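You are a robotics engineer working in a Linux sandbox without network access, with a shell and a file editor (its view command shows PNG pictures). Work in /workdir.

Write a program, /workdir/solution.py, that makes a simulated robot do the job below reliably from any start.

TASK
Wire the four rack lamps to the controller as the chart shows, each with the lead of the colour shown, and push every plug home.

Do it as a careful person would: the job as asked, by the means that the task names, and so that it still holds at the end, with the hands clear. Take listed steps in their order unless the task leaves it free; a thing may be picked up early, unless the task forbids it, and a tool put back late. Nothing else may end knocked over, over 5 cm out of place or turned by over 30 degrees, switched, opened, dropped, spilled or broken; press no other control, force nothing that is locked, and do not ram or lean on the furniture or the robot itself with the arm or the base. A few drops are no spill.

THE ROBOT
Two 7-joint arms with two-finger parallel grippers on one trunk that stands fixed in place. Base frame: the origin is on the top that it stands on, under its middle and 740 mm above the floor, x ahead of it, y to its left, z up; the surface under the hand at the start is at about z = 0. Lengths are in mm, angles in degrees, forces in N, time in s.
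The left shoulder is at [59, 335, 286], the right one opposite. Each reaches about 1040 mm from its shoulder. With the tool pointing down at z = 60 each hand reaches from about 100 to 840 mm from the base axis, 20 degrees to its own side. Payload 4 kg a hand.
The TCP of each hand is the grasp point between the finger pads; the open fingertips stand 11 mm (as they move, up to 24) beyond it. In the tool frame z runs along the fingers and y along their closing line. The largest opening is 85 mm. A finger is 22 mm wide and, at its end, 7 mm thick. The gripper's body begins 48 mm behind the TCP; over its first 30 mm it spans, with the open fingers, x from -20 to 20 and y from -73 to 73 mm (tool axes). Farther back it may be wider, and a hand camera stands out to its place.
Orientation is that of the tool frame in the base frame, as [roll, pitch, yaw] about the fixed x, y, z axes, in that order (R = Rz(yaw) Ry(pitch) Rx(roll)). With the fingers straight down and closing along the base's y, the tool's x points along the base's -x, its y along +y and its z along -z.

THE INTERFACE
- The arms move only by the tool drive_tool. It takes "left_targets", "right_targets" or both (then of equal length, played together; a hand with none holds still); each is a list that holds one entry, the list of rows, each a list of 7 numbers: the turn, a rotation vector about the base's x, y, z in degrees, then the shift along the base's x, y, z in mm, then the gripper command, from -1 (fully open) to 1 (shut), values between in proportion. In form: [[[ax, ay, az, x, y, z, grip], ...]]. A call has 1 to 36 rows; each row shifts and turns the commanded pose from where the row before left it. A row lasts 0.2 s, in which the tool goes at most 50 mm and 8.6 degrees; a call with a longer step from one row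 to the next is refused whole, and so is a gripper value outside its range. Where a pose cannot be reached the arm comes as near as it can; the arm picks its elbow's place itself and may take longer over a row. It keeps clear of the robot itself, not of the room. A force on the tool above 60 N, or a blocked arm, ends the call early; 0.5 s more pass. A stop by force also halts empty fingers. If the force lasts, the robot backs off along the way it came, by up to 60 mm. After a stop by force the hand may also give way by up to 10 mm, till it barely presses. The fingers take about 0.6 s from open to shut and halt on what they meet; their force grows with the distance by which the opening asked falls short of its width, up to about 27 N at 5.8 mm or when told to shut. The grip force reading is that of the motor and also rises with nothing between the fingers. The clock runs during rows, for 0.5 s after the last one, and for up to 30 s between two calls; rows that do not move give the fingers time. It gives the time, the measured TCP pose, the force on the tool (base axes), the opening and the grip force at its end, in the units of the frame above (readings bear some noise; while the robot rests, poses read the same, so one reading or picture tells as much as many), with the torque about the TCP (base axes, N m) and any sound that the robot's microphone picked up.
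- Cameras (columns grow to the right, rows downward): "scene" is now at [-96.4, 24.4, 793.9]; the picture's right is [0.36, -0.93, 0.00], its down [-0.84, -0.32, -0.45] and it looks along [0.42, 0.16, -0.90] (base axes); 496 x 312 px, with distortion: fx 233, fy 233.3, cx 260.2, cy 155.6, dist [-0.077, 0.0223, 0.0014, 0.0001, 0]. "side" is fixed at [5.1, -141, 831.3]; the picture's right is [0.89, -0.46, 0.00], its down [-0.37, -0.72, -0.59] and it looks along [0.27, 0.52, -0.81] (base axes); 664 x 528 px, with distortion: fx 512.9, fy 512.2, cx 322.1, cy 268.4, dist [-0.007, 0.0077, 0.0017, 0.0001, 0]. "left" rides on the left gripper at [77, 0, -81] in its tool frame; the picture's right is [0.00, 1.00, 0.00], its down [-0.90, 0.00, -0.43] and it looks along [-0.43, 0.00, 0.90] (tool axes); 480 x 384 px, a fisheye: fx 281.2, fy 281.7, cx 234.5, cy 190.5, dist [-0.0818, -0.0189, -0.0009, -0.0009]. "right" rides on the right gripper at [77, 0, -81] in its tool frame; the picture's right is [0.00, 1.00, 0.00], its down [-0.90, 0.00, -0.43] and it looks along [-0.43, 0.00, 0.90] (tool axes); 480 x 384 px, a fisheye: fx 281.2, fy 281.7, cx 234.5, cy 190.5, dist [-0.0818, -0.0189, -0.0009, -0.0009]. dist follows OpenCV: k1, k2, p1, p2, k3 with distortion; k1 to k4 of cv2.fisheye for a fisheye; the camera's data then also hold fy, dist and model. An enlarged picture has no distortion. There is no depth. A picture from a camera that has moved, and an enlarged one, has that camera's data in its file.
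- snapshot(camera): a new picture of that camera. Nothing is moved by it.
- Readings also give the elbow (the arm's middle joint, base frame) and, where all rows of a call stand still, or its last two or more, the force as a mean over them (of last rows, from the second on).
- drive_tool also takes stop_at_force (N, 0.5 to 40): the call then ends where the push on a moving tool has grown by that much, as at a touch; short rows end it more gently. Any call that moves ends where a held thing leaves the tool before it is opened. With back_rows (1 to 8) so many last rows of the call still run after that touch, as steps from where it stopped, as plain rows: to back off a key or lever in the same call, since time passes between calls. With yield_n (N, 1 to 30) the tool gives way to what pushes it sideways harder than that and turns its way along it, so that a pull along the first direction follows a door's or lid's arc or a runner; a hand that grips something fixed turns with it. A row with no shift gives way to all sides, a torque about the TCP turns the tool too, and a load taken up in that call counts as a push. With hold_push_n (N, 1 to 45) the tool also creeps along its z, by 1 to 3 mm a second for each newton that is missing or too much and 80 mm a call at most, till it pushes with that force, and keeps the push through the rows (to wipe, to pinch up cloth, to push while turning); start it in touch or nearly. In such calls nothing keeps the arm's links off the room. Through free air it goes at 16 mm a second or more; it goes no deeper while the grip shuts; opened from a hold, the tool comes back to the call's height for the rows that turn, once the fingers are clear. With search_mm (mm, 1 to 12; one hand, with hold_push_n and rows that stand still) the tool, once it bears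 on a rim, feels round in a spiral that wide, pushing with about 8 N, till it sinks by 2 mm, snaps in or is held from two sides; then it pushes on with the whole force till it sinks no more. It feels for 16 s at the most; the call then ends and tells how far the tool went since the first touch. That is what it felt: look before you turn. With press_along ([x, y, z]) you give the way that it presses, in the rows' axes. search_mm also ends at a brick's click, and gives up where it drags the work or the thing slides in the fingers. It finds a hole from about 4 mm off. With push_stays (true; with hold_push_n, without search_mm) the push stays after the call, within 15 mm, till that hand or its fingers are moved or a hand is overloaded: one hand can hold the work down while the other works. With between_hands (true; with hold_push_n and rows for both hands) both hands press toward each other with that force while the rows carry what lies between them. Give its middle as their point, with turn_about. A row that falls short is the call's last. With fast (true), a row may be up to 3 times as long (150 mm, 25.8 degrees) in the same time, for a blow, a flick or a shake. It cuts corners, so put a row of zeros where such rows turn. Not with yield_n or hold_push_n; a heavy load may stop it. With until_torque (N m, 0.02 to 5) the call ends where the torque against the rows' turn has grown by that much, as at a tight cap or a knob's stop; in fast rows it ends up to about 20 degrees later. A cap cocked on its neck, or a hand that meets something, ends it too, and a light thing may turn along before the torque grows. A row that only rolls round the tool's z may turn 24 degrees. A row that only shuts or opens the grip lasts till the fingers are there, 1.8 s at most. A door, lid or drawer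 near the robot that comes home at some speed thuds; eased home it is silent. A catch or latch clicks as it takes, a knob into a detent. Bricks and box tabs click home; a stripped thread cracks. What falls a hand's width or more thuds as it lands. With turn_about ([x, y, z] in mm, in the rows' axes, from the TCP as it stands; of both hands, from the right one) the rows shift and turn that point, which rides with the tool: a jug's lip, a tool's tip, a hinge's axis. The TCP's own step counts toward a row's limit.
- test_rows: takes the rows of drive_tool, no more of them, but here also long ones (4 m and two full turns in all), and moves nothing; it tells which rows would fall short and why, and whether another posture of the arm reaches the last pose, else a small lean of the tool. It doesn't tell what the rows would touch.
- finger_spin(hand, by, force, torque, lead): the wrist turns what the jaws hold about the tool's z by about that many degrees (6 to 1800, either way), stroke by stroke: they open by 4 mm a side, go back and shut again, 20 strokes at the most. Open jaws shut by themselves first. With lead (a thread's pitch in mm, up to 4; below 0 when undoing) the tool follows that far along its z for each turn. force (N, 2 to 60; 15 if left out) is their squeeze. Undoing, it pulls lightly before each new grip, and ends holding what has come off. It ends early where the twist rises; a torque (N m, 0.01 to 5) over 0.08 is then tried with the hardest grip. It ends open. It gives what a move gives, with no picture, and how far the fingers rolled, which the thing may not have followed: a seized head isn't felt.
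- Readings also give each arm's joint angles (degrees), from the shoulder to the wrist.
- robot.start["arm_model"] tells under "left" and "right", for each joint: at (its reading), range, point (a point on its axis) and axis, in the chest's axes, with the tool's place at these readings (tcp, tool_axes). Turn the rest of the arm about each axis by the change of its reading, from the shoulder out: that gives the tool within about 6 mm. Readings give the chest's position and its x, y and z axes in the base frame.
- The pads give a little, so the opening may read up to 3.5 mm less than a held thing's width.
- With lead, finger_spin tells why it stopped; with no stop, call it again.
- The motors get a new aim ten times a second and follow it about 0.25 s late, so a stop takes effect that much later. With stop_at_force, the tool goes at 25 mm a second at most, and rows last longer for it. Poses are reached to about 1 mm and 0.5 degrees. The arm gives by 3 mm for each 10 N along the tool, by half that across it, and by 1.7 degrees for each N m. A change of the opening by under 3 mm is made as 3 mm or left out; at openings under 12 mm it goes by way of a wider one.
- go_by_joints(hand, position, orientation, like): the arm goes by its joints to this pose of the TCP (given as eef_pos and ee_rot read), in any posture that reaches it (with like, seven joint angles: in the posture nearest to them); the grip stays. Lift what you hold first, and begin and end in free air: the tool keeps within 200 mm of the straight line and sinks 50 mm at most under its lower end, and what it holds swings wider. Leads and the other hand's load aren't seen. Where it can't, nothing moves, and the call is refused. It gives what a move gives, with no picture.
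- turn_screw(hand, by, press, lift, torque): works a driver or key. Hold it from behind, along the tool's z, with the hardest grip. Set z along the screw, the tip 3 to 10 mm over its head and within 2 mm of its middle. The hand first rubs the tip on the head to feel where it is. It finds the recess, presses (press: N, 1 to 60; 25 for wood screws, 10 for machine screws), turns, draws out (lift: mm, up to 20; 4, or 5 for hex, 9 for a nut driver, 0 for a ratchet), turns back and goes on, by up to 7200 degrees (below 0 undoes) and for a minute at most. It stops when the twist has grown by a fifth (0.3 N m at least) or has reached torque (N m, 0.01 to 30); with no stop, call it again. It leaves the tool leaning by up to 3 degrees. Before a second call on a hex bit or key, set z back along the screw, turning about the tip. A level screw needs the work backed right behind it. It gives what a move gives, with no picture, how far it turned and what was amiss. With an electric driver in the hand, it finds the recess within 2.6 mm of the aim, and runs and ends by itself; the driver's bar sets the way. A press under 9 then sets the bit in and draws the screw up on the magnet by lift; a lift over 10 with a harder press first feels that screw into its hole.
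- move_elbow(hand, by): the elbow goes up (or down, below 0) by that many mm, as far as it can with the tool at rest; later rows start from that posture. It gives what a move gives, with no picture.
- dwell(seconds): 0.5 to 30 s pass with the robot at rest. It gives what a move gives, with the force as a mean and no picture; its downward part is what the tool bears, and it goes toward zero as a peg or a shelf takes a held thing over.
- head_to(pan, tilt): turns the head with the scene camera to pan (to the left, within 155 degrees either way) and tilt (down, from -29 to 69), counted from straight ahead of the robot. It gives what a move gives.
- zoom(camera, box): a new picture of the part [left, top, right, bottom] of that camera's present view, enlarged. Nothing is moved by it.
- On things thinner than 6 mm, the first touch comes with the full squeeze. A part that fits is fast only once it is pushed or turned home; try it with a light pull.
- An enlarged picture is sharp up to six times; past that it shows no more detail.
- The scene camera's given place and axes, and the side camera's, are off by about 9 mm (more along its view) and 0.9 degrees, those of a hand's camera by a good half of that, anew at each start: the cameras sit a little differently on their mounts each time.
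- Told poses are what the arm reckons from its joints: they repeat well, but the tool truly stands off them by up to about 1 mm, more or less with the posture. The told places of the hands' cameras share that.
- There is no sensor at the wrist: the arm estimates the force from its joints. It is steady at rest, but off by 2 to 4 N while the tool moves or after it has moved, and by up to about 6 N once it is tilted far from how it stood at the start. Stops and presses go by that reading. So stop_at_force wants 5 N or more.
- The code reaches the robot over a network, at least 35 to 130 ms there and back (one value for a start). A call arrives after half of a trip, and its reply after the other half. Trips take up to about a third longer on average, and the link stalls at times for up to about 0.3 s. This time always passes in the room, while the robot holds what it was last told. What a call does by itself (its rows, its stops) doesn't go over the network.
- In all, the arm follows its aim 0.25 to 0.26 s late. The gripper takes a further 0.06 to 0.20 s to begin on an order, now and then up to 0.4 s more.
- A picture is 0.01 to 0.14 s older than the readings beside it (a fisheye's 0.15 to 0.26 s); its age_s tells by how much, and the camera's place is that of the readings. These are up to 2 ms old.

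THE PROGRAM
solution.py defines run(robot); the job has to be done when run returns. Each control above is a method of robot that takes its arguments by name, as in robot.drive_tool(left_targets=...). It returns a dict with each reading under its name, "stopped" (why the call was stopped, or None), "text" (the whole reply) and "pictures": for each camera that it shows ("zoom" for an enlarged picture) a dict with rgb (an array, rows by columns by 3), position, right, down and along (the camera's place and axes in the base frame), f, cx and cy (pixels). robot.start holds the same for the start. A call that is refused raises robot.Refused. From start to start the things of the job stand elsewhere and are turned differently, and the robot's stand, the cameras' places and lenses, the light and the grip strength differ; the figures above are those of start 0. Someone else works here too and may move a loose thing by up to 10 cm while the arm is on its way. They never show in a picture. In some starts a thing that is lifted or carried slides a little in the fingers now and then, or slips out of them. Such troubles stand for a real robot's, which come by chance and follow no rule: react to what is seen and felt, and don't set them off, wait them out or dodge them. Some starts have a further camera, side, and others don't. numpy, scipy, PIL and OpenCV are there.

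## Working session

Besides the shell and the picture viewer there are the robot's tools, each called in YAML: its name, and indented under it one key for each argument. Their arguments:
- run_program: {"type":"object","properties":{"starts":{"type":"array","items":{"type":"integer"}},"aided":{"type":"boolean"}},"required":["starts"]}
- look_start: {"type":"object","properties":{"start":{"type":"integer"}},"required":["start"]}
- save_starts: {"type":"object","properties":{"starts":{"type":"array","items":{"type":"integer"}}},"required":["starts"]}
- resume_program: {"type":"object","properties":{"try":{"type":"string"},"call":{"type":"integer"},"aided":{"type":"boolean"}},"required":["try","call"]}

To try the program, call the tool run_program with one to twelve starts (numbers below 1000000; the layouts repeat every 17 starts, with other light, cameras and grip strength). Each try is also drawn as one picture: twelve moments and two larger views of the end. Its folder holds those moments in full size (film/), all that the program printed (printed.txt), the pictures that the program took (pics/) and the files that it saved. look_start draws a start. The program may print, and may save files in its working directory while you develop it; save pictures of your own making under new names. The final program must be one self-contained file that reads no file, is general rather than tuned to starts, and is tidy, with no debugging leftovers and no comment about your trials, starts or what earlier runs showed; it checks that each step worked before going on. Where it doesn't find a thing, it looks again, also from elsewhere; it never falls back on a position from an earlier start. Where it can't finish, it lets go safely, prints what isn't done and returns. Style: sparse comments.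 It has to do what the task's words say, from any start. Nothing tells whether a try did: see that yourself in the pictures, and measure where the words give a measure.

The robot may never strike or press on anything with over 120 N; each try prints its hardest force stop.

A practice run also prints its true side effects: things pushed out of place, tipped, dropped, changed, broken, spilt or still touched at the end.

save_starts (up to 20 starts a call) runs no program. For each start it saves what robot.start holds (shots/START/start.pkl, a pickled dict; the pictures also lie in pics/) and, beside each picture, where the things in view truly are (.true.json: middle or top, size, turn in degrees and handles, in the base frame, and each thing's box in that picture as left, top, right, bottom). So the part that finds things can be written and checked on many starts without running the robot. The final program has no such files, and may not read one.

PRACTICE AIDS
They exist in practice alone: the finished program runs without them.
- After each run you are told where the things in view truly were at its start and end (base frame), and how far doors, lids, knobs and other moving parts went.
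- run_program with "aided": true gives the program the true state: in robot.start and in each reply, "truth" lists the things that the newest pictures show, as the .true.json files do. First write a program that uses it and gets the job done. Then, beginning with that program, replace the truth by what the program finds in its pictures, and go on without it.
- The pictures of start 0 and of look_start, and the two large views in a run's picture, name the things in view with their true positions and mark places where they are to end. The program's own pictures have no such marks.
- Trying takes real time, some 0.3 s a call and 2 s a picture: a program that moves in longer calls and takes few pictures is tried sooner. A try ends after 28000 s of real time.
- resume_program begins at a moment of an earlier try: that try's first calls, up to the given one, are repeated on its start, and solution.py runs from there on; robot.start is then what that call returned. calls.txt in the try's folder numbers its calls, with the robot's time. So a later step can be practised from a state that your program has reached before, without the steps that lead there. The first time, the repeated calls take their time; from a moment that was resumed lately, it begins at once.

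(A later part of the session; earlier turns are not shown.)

```bash
cd /workdir && cat src/c_rack.py src/d_plugs.py
```

```text
# ---------------------------------------------------------------- lamps, controller and chart

def find_domes(view):
    hsv = cv2.cvtColor(view.rgb, cv2.COLOR_RGB2HSV_FULL).astype(float)
    mask = (hsv[..., 0] > 12) & (hsv[..., 0] < 32) & (hsv[..., 1] > 130) & (hsv[..., 2] > 90)
    mask = cv2.morphologyEx(mask.astype(np.uint8), cv2.MORPH_CLOSE, np.ones((3, 3)))
    k = max(3, int(view.focal[0] / 850 * 14) | 1)
    mask = cv2.morphologyEx(mask, cv2.MORPH_OPEN, cv2.getStructuringElement(cv2.MORPH_ELLIPSE, (k, k)))
    _, _, stats, centres = cv2.connectedComponentsWithStats(mask)
    found = []
    for stat, centre in zip(stats[1:], centres[1:]):
        p = view.at_height(centre, DOME_HEIGHT)
        area = stat[4] * (view.pose.to_local(p)[2] / view.focal[0]) ** 2
        if 500 < area < 2600 and 300 < p[0] < 600:
            found.append(p)
    return found


def face_picture(view, pose, half_width, low, high, scale):
    """Upright grey picture of the face that holds a socket, and the places of its pixels."""
    y, z = np.meshgrid(np.arange(half_width, -half_width - 0.01, -1 / scale), np.arange(high, low - 0.01, -1 / scale))
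    points = pose.to_world(np.dstack([0 * y, y, z]))
    return view.sample(view.rgb.mean(axis=2, dtype=np.float32), points), points


def match_sockets(view, pose, framed, count, reach):
    """Pixels of the best-matching sockets near the pose, with their scores."""
    y, z = np.meshgrid(np.linspace(-10, 10, 81), np.linspace(-7.5, 7.5, 61))
    outside = np.maximum(np.abs(y) - MOUTH[0] / 2, np.abs(z) - MOUTH[1] / 2)
    pattern = np.exp(-((outside - 0.35) / 0.7) ** 2) if framed else np.clip(outside + 0.5, 0, 1)
    face, points = face_picture(view, pose, reach[0] + 10, -reach[1] - 7.5, reach[1] + 7.5, 4)
    score = cv2.matchTemplate(cv2.GaussianBlur(face, (0, 0), 1), pattern.astype(np.float32), cv2.TM_CCOEFF_NORMED)
    points = points[30:-30, 40:-40]
    score[~view.sees(points, 10 * view.focal[0] / np.linalg.norm(pose.p - view.pose.p))] = 0
    pixels, scores = [], []
    for _ in range(count):
        row, column = np.unravel_index(score.argmax(), score.shape)
        pixels.append(view.project(points[row, column]))
        scores.append(float(score[row, column]))
        score[max(row - 80, 0):row + 80, max(column - 80, 0):column + 80] = 0
    return np.array(pixels), np.array(scores)


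def peak_place(profile):
    k = int(np.clip(np.argmax(profile), 1, len(profile) - 2))
    a, b, c = profile[k - 1:k + 2]
    return k + np.clip((a - c) / min(2 * (a - 2 * b + c), -1e-9), -1, 1)


def centre_socket(view, pose, pixel):
    """The pixel of the middle of a socket's mouth, from its four edges."""
    pose = Pose(view.at_height(pixel, pose.p[2]), pose.R)
    face, _ = face_picture(view, pose, 10, -10, 10, 10)
    offsets = []
    for profile, half in ((face[70:131].mean(axis=0), MOUTH[0] / 2), (face[:, 50:151].mean(axis=1), MOUTH[1] / 2)):
        edge, slope = round(half * 10), np.gradient(ndimage.gaussian_filter1d(profile, 1.5))
        offsets.append((peak_place(-slope[88 - edge:113 - edge]) + peak_place(slope[88 + edge:113 + edge]) - 24) / 20)
    return view.project(pose.to_world([0, -offsets[0], -offsets[1]]))


def sight_socket(view, pose, framed, reach=(8, 10)):
    pixels, scores = match_sockets(view, pose, framed, 1, reach)
    return centre_socket(view, pose, pixels[0]) if scores[0] > 0.6 else None


def discover_sockets(view, guess, framed, count, width):
    """Places of a box's sockets from left to right, given its place only roughly."""
    tries = [match_sockets(view, guess.shifted(guess.R[:, 0] * depth), framed, count, (width, 45))
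             for depth in (-36, -24, -12, 0, 12, 24, 36)]
    pixels, scores = max(tries, key=lambda t: t[1].sum())
    places = view.at_height(pixels, SOCKET_HEIGHT)
    if scores.min() < 0.6 or np.ptp(guess.to_local(places)[:, 0]) > 25:
        return None
    return places[np.argsort(-guess.to_local(places)[:, 1])]


def glyph(patch, light, after_word=False):
    """The light or dark number in a grey patch, cut out and brought to one size."""
    patch = patch if light else -patch
    low, high = np.percentile(patch, [35, 95])
    ink = np.clip((patch - low) / max(high - low, 1e-3), 0, 1).astype(np.float32)
    _, labels, stats, _ = cv2.connectedComponentsWithStats((ink > 0.5).astype(np.uint8))
    height, width = ink.shape
    letters = [k for k, (x, y, w, h, area) in enumerate(stats) if k and h > 0.3 * height and w > 0.35 * h
               and area > 0.15 * h * h and 0 < x < width - w and 0 < y < height - h]
    if not letters:
        return None
    mask = np.isin(labels, letters)
    columns = np.flatnonzero(mask.any(axis=0))
    if after_word and len(columns) > 1:
        columns = columns[np.diff(columns).argmax() + 1:]
    rows = np.flatnonzero(mask[:, columns[0]:].any(axis=1))
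    word = cv2.resize(ink[rows[0]:rows[-1] + 1, columns[0]:columns[-1] + 1], (40, 32), interpolation=cv2.INTER_AREA)
    word = cv2.GaussianBlur(word, (0, 0), 1.5)
    return unit((word - word.mean()).ravel())


def read_number(view, pose, framed):
    """The number over a socket, as a glyph."""
    return glyph(face_picture(view, pose, 14 if framed else 24, 9, 41, 5)[0], framed)


def find_bars(view, bench):
    """The ends of the chart's coloured bars: left and right pixel for each colour."""
    bars = {}
    light = cv2.dilate(view.rgb.min(axis=2), np.ones((5, 5)))
    for name, share in colour_shares(view.rgb, bench).items():
        _, labels, stats, _ = cv2.connectedComponentsWithStats((share > 0.5).astype(np.uint8))
        best = 0
        for k in np.flatnonzero(stats[1:, 4] > view.focal[0] ** 2 / 3000) + 1:
            pixels = np.argwhere(labels == k)[:, ::-1].astype(float)
            spreads, ways = np.linalg.eigh(np.cov(pixels.T))
            way, (width, length) = ways[:, 1] * np.sign(ways[0, 1]), np.sqrt(12 * spreads)
            middle = pixels.mean(axis=0)
            beside = np.round(middle + np.outer([-1.3, 1.3], ways[:, 0]) * width).astype(int)
            beside = np.clip(beside, 0, view.size - 1)
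            paper = light[beside[:, 1], beside[:, 0]].min() > 0.6 * np.percentile(light, 95)
            if paper and way[0] > 0.6 and length > 4 * width and len(pixels) > max(best, 0.8 * width * length):
                best, bars[name] = len(pixels), middle + np.outer([-0.5, 0.5], way) * length
    return bars


def read_chart(view, bench):
    """For each colour, the glyphs of the port's and the rack's number."""
    bars = find_bars(view, bench)
    if len(bars) < len(COLOURS):
        return None
    order = sorted(bars, key=lambda name: bars[name][:, 1].mean())
    grid = np.array([[(x, 100 * row) for x in (0, 300)] for row in range(len(order))], float)
    mapping, _ = cv2.findHomography(grid.reshape(-1, 2), np.vstack([bars[name] for name in order]))
    grey, rows = view.rgb.mean(axis=2, dtype=np.float32), {}
    for row, name in enumerate(order):
        words = []
        for left, right, light in ((-225, 0, True), (305, 580, False)):
            x, y = np.meshgrid(np.arange(left, right, 0.7), np.arange(-31, 31, 0.7) + 100 * row)
            uv = cv2.perspectiveTransform(np.dstack([x, y]), mapping).astype(np.float32)
            words.append(glyph(cv2.remap(grey, uv[..., 0], uv[..., 1], cv2.INTER_CUBIC), light, True))
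        rows[name] = words
    return rows


def pair_up(wanted, present):
    """For each wanted glyph the index of the present one that it is, or None if that is in doubt."""
    if any(g is None for g in (*wanted, *present)):
        return None
    likeness = np.array(wanted) @ np.array(present).T
    orders = sorted(itertools.permutations(range(len(present))), key=lambda o: -np.trace(likeness[:, o]))
    best, second = (np.diag(likeness[:, o]) for o in orders[:2])
    return orders[0] if best.min() > 0.5 and best.sum() - second.sum() > 0.04 else None
# ---------------------------------------------------------------- plugs and cords

def chroma(rgb):
    rgb = rgb + 12 * BENCH_COLOUR
    return rgb / rgb.sum(axis=-1, keepdims=True)


def colour_shares(rgb, bench):
    """How much of each lead's colour a pixel holds: 0 on the bench and on grey, 1 on the lead."""
    off = chroma(rgb.astype(np.float32) * (BENCH_COLOUR / bench * bench.sum())) - BENCH_COLOUR
    shares = {}
    for name, colour in COLOURS.items():
        way = colour - BENCH_COLOUR
        along = off @ unit(way)
        across = np.sqrt(np.maximum((off ** 2).sum(axis=-1) - along ** 2, 0))
        stray = np.maximum(across - 0.2 * along - 0.035, 0)
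        shares[name] = np.clip((along - 4 * stray) / np.linalg.norm(way), 0, 1).astype(np.float32)
    return shares


def bench_colour(view):
    pixels = cv2.blur(view.rgb, (3, 3))[::3, ::3].reshape(-1, 3).astype(float)
    pixels = chroma(pixels[pixels.sum(axis=1) > 180])
    colour = BENCH_COLOUR
    for radius in (0.05, 0.035, 0.025):
        near = pixels[np.linalg.norm(pixels - colour, axis=1) < radius]
        colour = np.median(near, axis=0) if len(near) > 200 else colour
    return colour


def ring(x, radius):
    a = np.radians(np.arange(0, 360, 15))
    return np.column_stack([np.full(len(a), x), radius * np.cos(a), radius * np.sin(a)])


@functools.cache
def plug_parts():
    """Corner points of the plug's convex parts."""
    corners = np.array(list(itertools.product((-1, 1), repeat=3)))
    octant = unit(np.array([c for c in itertools.product(range(4), repeat=3) if sum(c) == 3], float))
    return {"body": np.vstack([c * (BODY / 2 - BODY_ROUNDING + BODY_ROUNDING * octant) for c in corners]),
            "relief": np.vstack([ring(-BODY[0] / 2, RELIEF_RADII[0]), ring(-TAIL, RELIEF_RADII[1])]),
            "nose": corners * NOSE / 2 + [BODY[0] / 2 + NOSE[0] / 2, 0, 0],
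            "cord": np.vstack([ring(-TAIL, CORD_RADIUS), ring(-TAIL - 10, CORD_RADIUS)])}


def plug_pattern(heading, sight):
    """Weights for matching a plug on a map with 1 mm pixels, seen along the given direction."""
    masks = {}
    for name, points in plug_parts().items():
        points = points @ axes(heading).T
        flat = points[:, :2] - points[:, 2:] * sight[:2] / sight[2]
        hull = cv2.convexHull(np.round((flat[:, ::-1] + 42) * 16).astype(np.int32))
        masks[name] = cv2.fillConvexPoly(np.zeros((85, 85), np.uint8), hull, 1, shift=4)
    coloured = masks["body"] | masks["relief"]
    if axes(heading)[:, 0] @ sight < 0:
        coloured &= ~masks["nose"]
    inner = cv2.erode(coloured, np.ones((2, 2)))
    around = cv2.dilate(coloured, np.ones((9, 9))) & ~cv2.dilate(coloured | masks["cord"], np.ones((2, 2)))
    weights = inner + 0.5 * (masks["cord"] & ~inner) - 0.5 * around - 0.7 * (masks["nose"] & ~coloured)
    return (weights / weights[weights > 0].sum()).astype(np.float32)


def match_plug(view, share, near, reach, headings=range(0, 360, 8)):
    """The best-matching pose of a lying plug near a place, and its score."""
    span = np.arange(-reach - 42, reach + 43)
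    x, y = np.meshgrid(near[0] + span, near[1] + span, indexing="ij")
    patch = np.minimum(view.sample(share, np.dstack([x, y, np.full(x.shape, near[2])])) / 0.7, 1)
    best = (None, -1.0)
    for heading in headings:
        score = cv2.matchTemplate(patch, plug_pattern(heading, near - view.pose.p), cv2.TM_CCORR)
        if score.max() > best[1]:
            i, j = np.unravel_index(score.argmax(), score.shape)
            best = Pose(near + [i - reach, j - reach, 0], axes(heading)), float(score.max())
    return best


def outline(view, pose):
    """Points of the plug's coloured outline in its own frame, and the outward normals in the picture."""
    hulls = {}
    for name, points in plug_parts().items():
        uv = view.project(pose.to_world(points))
        order = cv2.convexHull(uv.astype(np.float32), returnPoints=False)[:, 0]
        side = np.roll(uv[order], -1, axis=0) - uv[order]
        hulls[name] = points[order], uv[order], unit(side[:, ::-1] * [1, -1]), np.linalg.norm(side, axis=1)
    mm = view.focal[0] / view.pose.to_local(pose.p)[2]
    nose_in_front = pose.to_local(view.pose.p)[0] > BODY[0] / 2
    found = []
    for name, others in (("body", ["relief", "cord"] + ["nose"] * int(nose_in_front)), ("relief", ["body", "cord"])):
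        corners, _, normals, lengths = hulls[name]
        ends = np.cumsum(lengths)
        at = np.arange(0, ends[-1], 0.7 * mm)
        k = np.searchsorted(ends, at)
        part = ((ends[k] - at) / lengths[k])[:, None]
        points = corners[k] * part + np.roll(corners, -1, axis=0)[k] * (1 - part)
        uv = view.project(pose.to_world(points))
        free = view.sees(pose.to_world(points), 3)
        for other in others:
            free &= ((uv[:, None] - hulls[other][1]) * hulls[other][2]).sum(axis=2).max(axis=1) > 0.7 * mm
        found.append((points[free], normals[k][free]))
    return *map(np.vstack, zip(*found)), mm


def find_edges(view, share, pose, reach):
    """Where the picture shows the outline: model points, their normals and pixels, and weights."""
    points, normals, mm = outline(view, pose)
    uv = view.project(pose.to_world(points))
    steps = np.arange(-reach - 0.6, reach + 0.61, 0.1)
    grid = uv[:, None] + normals[:, None] * steps[:, None] * mm
    profiles = ndimage.map_coordinates(share, [grid[..., 1], grid[..., 0]], order=1, mode="nearest")
    fall = -ndimage.gaussian_filter1d(profiles, max(2.5, 12 / mm), axis=1, order=1) * max(6.5, 32 / mm)
    fall *= 1 - 0.5 * (steps / steps[-1]) ** 2
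    shifts = steps[0] + 0.1 * np.array([peak_place(f) for f in fall])
    return points, normals / mm, uv + normals * shifts[:, None] * mm, np.clip(fall.max(axis=1) / 0.25, 0, 1) ** 2


def fit_plug(view, share, prior, spread, start=None, gripped=False):
    """Fits the plug's outline to the picture. Gives the pose and the share of the outline that fits.

    spread tells how far the pose may lie from the prior, along and about the prior's axes. The last
    two unknowns are how much thinner the plug looks: all round, and where the pads cover its sides.
    """
    def pose_at(x):
        return prior @ Pose(x[:3], turn(x[3:6]))

    def misses(x):
        sides = (np.abs(points[:, 1]) > BODY[1] / 2 - 0.6) & (points[:, 0] > -BODY[0] / 2 - 0.1)
        return ((view.project(pose_at(x).to_world(points)) - uv) * normals).sum(axis=1) + x[6] + x[7] * sides

    offset = prior.inverse() @ (start or prior)
    x, spread = np.r_[offset.p, rotvec(offset.R), 0.0, 0.0], np.r_[spread, 0.1, 1.0 if gripped else 0.01]
    for reach in (4.0, 2.5, 1.5, 1.0, 1.0):
        points, normals, uv, strength = find_edges(view, share, pose_at(x), reach)
        if len(strength) < 30:
            return prior, 0.0
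        for _ in range(4):
            miss = misses(x)
            J = np.column_stack([(misses(x + d) - miss) / 1e-3 for d in 1e-3 * np.eye(8)])
            weights = strength / (1 + (miss / (0.25 * reach)) ** 2) ** 2 / (0.35 * reach) ** 2
            x = x - np.linalg.solve(J.T * weights @ J + np.diag(spread ** -2.0), J.T * weights @ miss + x / spread ** 2)
    return pose_at(x), float(np.mean(strength * (np.abs(misses(x)) < 0.45)))


def silhouette(view, pose, margin):
    """Mask of the pixels that a plug covers."""
    mask = np.zeros(view.rgb.shape[:2], np.uint8)
    for points in plug_parts().values():
        uv = np.clip(view.project(pose.to_world(points)), -5000, 5000)
        cv2.fillConvexPoly(mask, cv2.convexHull(np.round(uv).astype(np.int32)), 1)
    size = 2 * round(min(margin * view.focal[0] / np.linalg.norm(pose.p - view.pose.p), 30)) + 1
    return cv2.dilate(mask, np.ones((size, size))) > 0


@dataclass(eq=False)
class Plug:
    """A loose plug; with no score, it is only where the cord goes out of sight."""
    colour: str
    pose: Pose
    score: float

    @property
    def tail(self):
        return Pose(self.pose.ahead(-TAIL).p, axes(self.pose.heading))

    def boxes(self):
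        return [(self.pose, BODY / 2), (self.pose.ahead(TIP - NOSE[0] / 2), NOSE / 2),
                (self.pose.ahead(RELIEF_LENGTH / 2 - TAIL), np.array([RELIEF_LENGTH / 2, 4.0, 4.0]))]


def distinct(plugs):
    kept = []
    for plug in sorted(plugs, key=lambda p: -p.score):
        if all(np.linalg.norm(plug.pose.p - other.pose.p) > 13 for other in kept):
            kept.append(plug)
    return kept


class Sight:
    """A view with the leads' colours picked out."""

    def __init__(self, view, bench):
        self.view, self.shares = view, colour_shares(view.rgb, bench)
        self.leads = np.max(list(self.shares.values()), axis=0)

    def hide(self, colour, pose):
        self.shares[colour] = self.shares[colour] * ~silhouette(self.view, pose, 2.0)

    def read(self, image, points):
        points = np.asarray(points)
        return self.view.sample(image, points.reshape(-1, points.shape[-2], 3)).reshape(points.shape[:-1])

    def plugs(self, colour):
        """Likely plugs in a top view, the best first."""
        thick, found = cv2.blur(self.shares[colour], (12, 12)), []
        for _ in range(10):
            row, column = np.unravel_index(thick.argmax(), thick.shape)
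            if thick[row, column] < 0.3:
                break
            cv2.circle(thick, (int(column), int(row)), 15, 0, -1)
            pose, score = match_plug(self.view, self.shares[colour], self.view.at_height([column, row], BODY[2] / 2), 12)
            if score > 0.45:
                found.append(Plug(colour, pose, score))
        return distinct(found)

    def locate(self, plug, reach, turns):
        """The exact pose of a plug in a close view, or None."""
        share = self.shares[plug.colour]
        headings = plug.pose.heading + np.arange(-turns, turns + 1, 8)
        guess, score = match_plug(self.view, share, plug.pose.at_height(BODY[2] / 2).p, reach, headings)
        pose, support = fit_plug(self.view, share, guess.at_height(8.0), [6, 6, 4, 7, 9, 10], guess)
        log("  locate", plug.colour, desc(pose), round(score, 2), round(support, 2))  #D
        if support < 0.45 or score < 0.45 or pose.p[2] < 3:
            return None
        if pose.p[2] < BODY[2] / 2 + 0.3:
            return Pose(self.view.at_height(self.view.project(pose.p), BODY[2] / 2), axes(pose.heading))
        return Pose(pose.p, axes(pose.heading, pose.pitch))

    def follow_cord(self, colour, start, length):
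        """Frames along a cord from the start on, each with its x pointing back along it."""
        frames, lost = [start], 0
        turns = np.arange(-40, 41, 8.0)
        while len(frames) * CORD_STEP < length and lost < 6:
            here = frames[-1]
            ways = -direction(here.heading + turns)
            scores = self.read(self.shares[colour], here.p + ways[:, None] * np.arange(3, 17.0)[:, None]).mean(axis=1)
            k = np.argmax(scores * (1 - (turns / 90) ** 2)) if scores.max() > 0.15 else len(turns) // 2
            lost = lost + 1 if scores.max() < 0.15 else 0
            height = max(CORD_RADIUS, here.p[2] - 0.6 - 0.15 * max(here.p[2] - 7, 0))
            frames.append(Pose(here.p + CORD_STEP * ways[k], axes(here.heading + turns[k])).at_height(height))
        return frames[:len(frames) - lost]

    def centre_on_cord(self, colour, frame, reach):
        """The frame moved aside and turned to lie on its cord, and how well the cord shows there."""
        aside, angle = (g.ravel() for g in np.meshgrid(np.arange(-reach, reach + 0.1, 0.5), np.arange(-24, 25, 4.0)))
        places = frame.p + aside[:, None] * frame.R[:, 1]
        along, across = (g.ravel()[:, None] for g in np.meshgrid(np.arange(-12, 13, 3.0), (-1.5, 0, 1.5)))
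        ways = direction(frame.heading + angle)[:, None]
        scores = self.read(self.shares[colour], places[:, None] + along * ways + across * np.cross(UP, ways)).mean(axis=1)
        best = np.argmax(scores - 0.01 * np.abs(aside) - 0.001 * np.abs(angle))
        return Pose(places[best], axes(frame.heading + angle[best])), float(scores[best])

    def cord_points(self, colour):
        return self.view.at_height(np.argwhere(cv2.blur(self.shares[colour], (3, 3)) > 0.6)[:, ::-1], CORD_RADIUS)

    def frame_on_cord(self, colour, place):
        tries = [self.centre_on_cord(colour, Pose(place, axes(heading)), 2.0) for heading in range(0, 180, 45)]
        return max(tries, key=lambda t: t[1])[0]

    def cord_ends(self, colour, seed):
        """Where a cord goes out of sight, both ways from a random point of it, as poses that point outwards."""
        points = self.cord_points(colour)
        if not len(points):
            return []
        start = self.frame_on_cord(colour, np.random.default_rng(seed).choice(points))
        ends = [self.follow_cord(colour, Pose(start.p, axes(start.heading + turned)), LEAD_LENGTH)[-1]
                for turned in (0, 180)]
        return [Pose(end.p, axes(end.heading + 180)) for end in ends]

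    def is_left_of(self, plug, other):
        """Whether a plug's half of the lead runs on the left of the other half, looking towards the plugs."""
        halves = [self.follow_cord(p.colour, p.tail, 220) for p in (plug, other)]
        return sum(np.cross(a.R[:, 0] + b.R[:, 0], a.p - b.p)[2] for a, b in zip(*halves)) > 0

    def crowding(self, colour, weight, places):
        """How thickly leads lie round places of a top view; the given lead counts with its own weight."""
        leads = (self.leads > 0.3) - np.float32(1 - weight) * (self.shares[colour] > 0.3)
        return self.read(cv2.blur(leads, (49, 49)), places).mean(axis=-1)

    def near(self, colours, pixels):
        """Mask of the given leads and what is next to them."""
        mask = np.zeros(self.leads.shape, bool)
        for colour in colours:
            mask |= self.shares[colour] > 0.3
        return ndimage.binary_dilation(mask, iterations=pixels)

    def touches(self, colour, others):
        return np.sum((self.shares[colour] > 0.3) & self.near(others, 3)) > 10

    def pieces(self, colour, bridges):
        """Into how many pieces a lead is cut by what lies on it, not counting the given colours."""
        own = self.shares[colour] > 0.3
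        labels, _ = ndimage.label(own | self.near(bridges, 2), np.ones((3, 3)))
        return int((np.bincount(labels[own]) > 40).sum())
```

```bash
cd /workdir && cat src/e_survey.py src/f_grasp.py
```

```text
# ---------------------------------------------------------------- survey

@dataclass(eq=False)
class Box:
    """A lamp or the controller; its frame lies between its sockets."""
    name: str
    pose: Pose
    count: int
    measured: bool = False


@dataclass(eq=False)
class Socket:
    box: Box
    index: int
    colour: str = ""
    number: np.ndarray = None
    plugged: bool = False

    @property
    def framed(self):
        return self.box.count > 1

    @property
    def pose(self):
        return self.box.pose.shifted(self.box.pose.R[:, 1] * PORT_PITCH * ((self.box.count - 1) / 2 - self.index))

    @property
    def home(self):
        """The pose of a plug that is pushed home."""
        return self.plug_at(NOSE[0])

    def plug_at(self, depth):
        return self.pose.ahead(depth - TIP)

    def __str__(self):
        return f"port {self.index + 1} from the left" if self.framed else self.box.name


class Station:
    """The robot and the row of boxes: finds the sockets, calibrates the cameras on them and reads the chart."""

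    # Heading, tilt, and how far the TCP stands back from a box, aside and above it.
    LOOKS = [(0, 10, 70, 0, 130), (0, 8, 40, 0, 75), (45, 5, 55, 0, 90), (20, 30, 40, 0, 60), (-25, 5, 45, 0, 85),
             (0, 8, 40, 50, 90), (0, 8, 40, -50, 90)]

    def __init__(self, robot):
        self.link, self.room = Link(robot), Room()
        self.head = Head(self.link)
        self.arms = [Arm(self.link, self.room, side) for side in ("left", "right")]
        self.boxes, self.sockets, self.sightings = [], [], []
        self.bench = {}
        self.working = list(self.arms)

    def use(self, arm=None):
        """Parks every other arm."""
        for other in self.working:
            if other is not arm:
                other.park()
        self.working = [arm] if arm else []

    def face_bench(self):
        self.head.turn_to(0.7 * heading_of([450, self.room.middle]), 58)

    def survey(self):
        self.find_row()
        for arm in self.arms:
            self.measure_side(arm)
        for box, arm in itertools.product(self.boxes, self.arms):
            if not box.measured:
                self.inspect(arm, box, self.LOOKS[:3])
        if not all(box.measured for box in self.boxes):
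            raise Trouble("not every socket was found")
        self.sightings = [(arm, picture, s, centre_socket(View(picture, arm.mount_error), s.pose, pixel))
                          for arm, picture, s, pixel in self.sightings]
        self.adjust()
        self.fill_room(0.0)
        self.use()
        self.calibrate_head()
        self.assign_colours()

    def find_row(self):
        domes = find_domes(self.head.view)
        for pan, tilt in ((10, 56), (30, 56), (-15, 56), (10, 42)):
            if len(domes) != 4:
                self.use()
                self.head.turn_to(pan, tilt)
                domes = find_domes(self.head.view)
        if len(domes) != 4:
            raise Trouble("the four lamps were not found")
        domes = np.array(sorted(domes, key=lambda p: -p[1]))
        R = axes(heading_of(domes[0] - domes[3]) - 90)
        faces = [Pose(p - R[:, 0] * LAMP_WIDTH / 2, R).at_height(SOCKET_HEIGHT) for p in domes]
        self.boxes = [Box(f"lamp {k + 1} from the left", face, 1) for k, face in enumerate(faces)]
        self.boxes.insert(2, Box("the controller", Pose((faces[1].p + faces[2].p) / 2, R), 4))
        self.sockets = [Socket(box, k) for box in self.boxes for k in range(box.count)]
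        self.fill_room(20.0)

    def fill_room(self, doubt):
        room, row = self.room, self.boxes[2].pose.at_height(0)
        room.front, room.middle, room.left_bound = row.p[0] - doubt, row.p[1], max(550, self.boxes[0].pose.p[1] + 235)
        room.boxes = [(Pose(np.zeros(3), np.eye(3)), np.array([36.0, 36.0, 900.0]))]
        for box in self.boxes:
            width = LAMP_WIDTH if box.count == 1 else CONTROLLER_WIDTH
            middle = box.pose.at_height(0).ahead(LAMP_WIDTH / 2)
            room.boxes.append((middle, np.array([LAMP_WIDTH / 2, width / 2, BOX_HEIGHT]) + doubt))
            if box.count == 1:
                room.boxes.append((middle, np.array([21.0, 21.0, DOME_HEIGHT + 25]) + doubt))
        beyond = self.boxes[-1].pose.at_height(0).shifted(row.R[:, 1] * -290)
        room.boxes.append((beyond, np.array([300.0, 200.0, 70.0])))

    def viewpoint(self, arm, box, look):
        heading, tilt, back, aside, up = look
        heading = box.pose.heading + (heading if arm.side == "left" else -heading)
        return Pose(box.pose.p + axes(heading) @ [-back, aside, up], hand_axes(heading, tilt))

    def measure_side(self, arm):
        """Calibrates the arm's camera on the innermost box that it reaches, and measures the boxes beyond."""
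        calibrated = False
        for box in self.boxes[2::-1] if arm.side == "left" else self.boxes[2:]:
            if calibrated:
                self.inspect(arm, box, self.LOOKS[:1]) and self.inspect(arm, box, self.LOOKS[1:2])
            elif arm.spans([self.viewpoint(arm, box, look) for look in self.LOOKS[:4]]):
                calibrated = self.inspect(arm, box, self.LOOKS[:5] if box.count > 1 else self.LOOKS) >= 4

    def inspect(self, arm, box, looks):
        """Sights a box's sockets from several places. Tells how many of the looks found them."""
        sockets, good = [s for s in self.sockets if s.box is box], 0
        for look in looks:
            target = self.viewpoint(arm, box, look)
            if arm.least_cost([target]) > NO_WAY / 2:
                continue
            self.use(arm)
            if np.linalg.norm(arm.aim.p - target.p) > 150 or arm.way_cost([target]) > 8:
                arm.travel([target])
            else:
                arm.go(target, rest=2)
            rough = not (box.measured and arm.mount_error.any())
            half = np.array([0, PORT_PITCH * (box.count - 1) / 2 + 30 + 25 * rough, 45 + 15 * rough])
            view = arm.look(box_corners(box.pose, half))
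            if rough:
                places = discover_sockets(view, box.pose, box.count > 1, box.count, half[1])
                pixels = [] if places is None else view.project(places)
            else:
                pixels = [sight_socket(view, s.pose, s.framed, (16, 22)) for s in sockets]
            seen = [(arm, view.picture, s, pixel) for s, pixel in zip(sockets, pixels) if pixel is not None]
            if seen:
                self.sightings += seen
                box.measured, good = True, good + 1
                self.adjust()
        return good

    def adjust(self):
        """Fits the boxes' places and the errors of both hand cameras to all sightings."""
        views = [View(picture) for _, picture, _, _ in self.sightings]
        guesses = np.array([box.pose.p[:2] for box in self.boxes])

        def misses(x):
            for arm, error in zip(self.arms, x[:12].reshape(2, 6)):
                arm.mount_error = error
            for box, place in zip(self.boxes, x[14:].reshape(-1, 2)):
                box.pose = Pose(np.r_[place, x[12]], axes(x[13]))
            known = [box.pose.p for box in self.boxes if box.measured]
            off_line = (known - np.mean(known, axis=0)) @ axes(x[13])[:, 0]
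            parts = [x[:12] / np.tile([4, 4, 9, 0.6, 0.6, 0.6], 2), [(x[12] - SOCKET_HEIGHT) / 0.3, x[13] / 5],
                     (x[14:] - guesses.ravel()) / 100, off_line]
            for view, (arm, _, socket, pixel) in zip(views, self.sightings):
                view.correct(arm.mount_error)
                depth = view.pose.to_local(socket.pose.p)[2]
                parts.append((view.project(socket.pose.p) - pixel) * depth / view.focal / 0.3)
            return np.concatenate(parts)

        start = np.r_[*(arm.mount_error for arm in self.arms), SOCKET_HEIGHT, self.boxes[2].pose.heading, guesses.ravel()]
        rough = optimize.least_squares(misses, start, max_nfev=5).x
        misses(optimize.least_squares(misses, rough, loss="soft_l1", f_scale=3.0, max_nfev=10).x)

    def calibrate_head(self):
        """Corrects the scene camera by the lamps' domes, whose places are now known."""
        self.face_bench()
        lamps = [box.pose for box in self.boxes if box.count == 1]
        domes = np.array([lamp.to_world([LAMP_WIDTH / 2, 0, DOME_HEIGHT - SOCKET_HEIGHT]) for lamp in lamps])
        view = self.head.look(np.vstack([domes + [0, 0, 60], domes - [250, 0, DOME_HEIGHT]]), 15)
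        self.bench["head"] = bench_colour(view)
        found = np.reshape(find_domes(view), (-1, 3))
        distance = np.linalg.norm(found[:, None] - domes, axis=2)
        good = distance.min(axis=1) < 60
        if good.sum() < 3:
            raise Trouble("the lamps are hidden from the head camera")
        pixels, places = view.project(found[good]), domes[distance.argmin(axis=1)[good]]

        def misses(error):
            view.correct(error)
            return np.r_[error / [7, 7, 14, 0.9, 0.9, 0.9], (view.at_height(pixels, DOME_HEIGHT) - places).ravel()]

        self.head.mount_error = optimize.least_squares(misses, np.zeros(6)).x

    def assign_colours(self):
        """Reads the chart and matches its numbers with those over the sockets."""
        groups = [[s for s in self.sockets if s.framed == framed] for framed in (True, False)]
        for socket in self.sockets:
            views = [View(picture, arm.mount_error) for arm, picture, s, _ in self.sightings if s is socket]
            glyphs = [g for g in (read_number(view, socket.pose, socket.framed) for view in views) if g is not None]
            socket.number = unit(np.median(glyphs, axis=0)) if glyphs else None
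        behind = self.boxes[2].pose.at_height(140).ahead(200)
        for pan, tilt in ((None, None), (0, 45), (20, 40), (-20, 40)):
            if pan is not None:
                self.head.turn_to(heading_of(behind.p) + pan, tilt)
            wide = self.head.look(box_corners(behind, [110, 340, 140]))
            bars = find_bars(wide, self.bench["head"])
            if len(bars) < len(COLOURS):
                continue
            ends = np.vstack([(bar - bar.mean(axis=0)) * 3.3 + bar.mean(axis=0) for bar in bars.values()])
            close = self.head.look(wide.pose.p + 900 * wide.rays(ends), 8)
            for rows in filter(None, (read_chart(view, self.bench["head"]) for view in (close, wide))):
                orders = [pair_up([words[k] for words in rows.values()], [s.number for s in group])
                          for k, group in enumerate(groups)]
                if all(orders):
                    for group, order in zip(groups, orders):
                        for colour, k in zip(rows, order):
                            group[k].colour = colour
                    return self.face_bench() if pan is not None else None
        raise Trouble("the chart could not be read")
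# ---------------------------------------------------------------- grasps

# Where a plug can be gripped: how far ahead of the body's middle, its width there, and the cost.
GRIP_PLACES = [(-5, BODY[1], 0.0), (-9, BODY[1], 0.3), (0, BODY[1], 0.5), (-13, BODY[1], 1.5),
               (8, BODY[1], 1.5), (-18, BODY[1], 2.5), (17, BODY[1], 2.5), (27, NOSE[1], 3.0)]
OPENINGS = (31, 24, 20, 16)
ATTITUDES = [(tilt, lean, hand_axes(0, tilt, lean))
             for tilt in (12, 6, 22, 32, -5, -20) for lean in (0, -7, 7, -14, 14, -21, 21)]
FINGERTIP = 24.2
DEEPEST = 27.5
ON_EDGE = (BODY[1] + BODY[2]) / 2  # a grip narrower than this is on a plug that lies on its side


@dataclass
class Grasp:
    hand: Pose
    held: Pose  # the pose in the hand of the plug, or of the cord where it is pinched
    width: float
    opening: float
    cost: float
    behind: float = 0.0
    covered: bool = False

    @property
    def thing(self):
        return self.hand @ self.held

    @property
    def approach(self):
        """Where the hand looks from, where it lines up, and where it grips."""
        near = self.hand.shifted(-self.hand.R[:, 2] * 32)
        return [near.shifted(33 * UP), near, self.hand]

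    def upright_at(self, pose):
        """The hand, fingers straight down, that has the held thing at this place and heading."""
        R = hand_axes(pose.heading - heading_of(FINGERS_DOWN @ self.held.R[:, 0]))
        return Pose(pose.p - R @ self.held.p, R)


def plug_in_hand(along, tilt, depth):
    R = hand_axes(0, tilt)
    return Pose(np.array([along, 0, 0]) - R[:, 2] * depth, R).inverse()


def patch(xs, ys, z=0.0):
    return np.array([(x, y, z) for x in xs for y in ys], float)


def tip_drop(R, opening):
    """How far the lowest corner of the fingertips lies under the TCP."""
    return FINGERTIP * -R[2, 2] + 11 * abs(R[2, 0]) + (opening / 2 + 7) * abs(R[2, 1])


def swept(frame, width, opening):
    """Points on the bench that the fingers come down on, or close over."""
    beside = np.arange(width / 2 + 2, opening / 2 + 7.6, 1.0)
    return frame.to_world(patch(np.arange(-12, 12.1, 1.5), np.r_[beside, -beside])) * [1, 1, 0] + 4 * UP


def fits(room, grasp, boxes):
    """Whether the open hand gets to the grasp clear of the room and of the boxes."""
    points = np.vstack([grasp.hand.shifted(-grasp.hand.R[:, 2] * back).to_world(hand_outline(grasp.opening))
                        for back in (0, 10, 22, 40)])
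    return all(box_distance(points, *box).min() > 1 for box in boxes) and room.clearance(points) > 2.5


def crossings(plug, sight):
    """Where along the plug other leads' cords run over it."""
    others = np.max([share for colour, share in sight.shares.items() if colour != plug.colour], axis=0)
    along = np.arange(-TAIL, TIP, 1.0)
    top = plug.pose.to_world(patch(along, np.arange(-3, 3.1, 1.5), 8)).reshape(len(along), -1, 3)
    return along[(sight.read(others, top) > 0.3).mean(axis=1) > 0.3]


def body_grasps(room, plug, sight, boxes, pluggable_only):
    """Ways to take a plug by its sides, the best first."""
    clutter = sight.leads * ~(silhouette(sight.view, plug.pose, 2.0) & (sight.shares[plug.colour] > 0.1))
    crossed, options = crossings(plug, sight), []
    for (along, width, awkward), opening in itertools.product(GRIP_PLACES, OPENINGS):
        pluggable = -15 < along <= 0 and not np.any(crossed > along)
        if np.any(np.abs(crossed - along) < 12) or opening < width + 4 or pluggable_only and not pluggable:
            continue
        middle = plug.pose.ahead(along)
        tips = middle.to_world(patch((-10, 0, 10), np.outer((-1, 1), opening / 2 + np.array([0, 7])).ravel(), -1))
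        if room.clearance(tips, boxes) < 0.5:
            continue
        cords = min((sight.read(clutter, swept(middle, width, opening)) > 0.3).mean() / 0.04, 1.0)
        for (tilt, lean, attitude), floor in itertools.product(ATTITUDES, (1.5, 5.2)):
            R = plug.pose.R @ attitude
            depth = max(18.5, (floor - 0.08 * abs(lean) + tip_drop(R, opening) - middle.p[2]) / -R[2, 2])
            cost = awkward + ((31 - opening) / 9) ** 2 + abs(tilt - 12) / 8 + (lean / 10) ** 2
            cost += max(depth - 21, 0) ** 2 / 8 + cords * (2 if floor > 5 else 14)
            if depth < DEEPEST - 0.5 - (BODY[1] - width):
                hand = Pose(middle.p - R[:, 2] * depth, R)
                options.append((cost, along, tilt, lean, depth, hand, width, opening, pluggable))
    taken = set()
    for cost, along, tilt, lean, depth, hand, width, opening, pluggable in sorted(options, key=lambda o: o[0]):
        kind = (tilt, lean, 0 if pluggable else along)
        if kind not in taken:
            grasp = Grasp(hand, plug_in_hand(along, tilt, depth), width, opening, cost, covered=len(crossed) > 0)
            if fits(room, grasp, boxes):
                taken.add(kind)
                yield grasp


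def pinches(room, sight, frame, behind, boxes):
    """The best ways to pinch a cord at a frame, for either heading of the hand and several tilts."""
    costs = {opening: 2 + (20 - opening) / 6 + 100 * (sight.read(sight.leads, swept(frame, 6.5, opening)) > 0.3).mean()
             for opening in (20, 11)}
    for backwards, tilt in itertools.product((0, 180), (0, 15, 25)):
        options = []
        for (opening, cost), lean in itertools.product(costs.items(), (0, -9, 9)):
            R = hand_axes(frame.heading + backwards, tilt, lean)
            hand = Pose(frame.p - R[:, 2] * (tip_drop(R, 6) - frame.p[2]) / -R[2, 2], R)
            cost += (tilt / 14) ** 2 + abs(lean) / 4
            options.append(Grasp(hand, hand.inverse() @ frame, 2 * CORD_RADIUS, opening, cost, behind))
        options.sort(key=lambda grasp: grasp.cost)
        yield from itertools.islice((grasp for grasp in options if fits(room, grasp, boxes)), 1)
```

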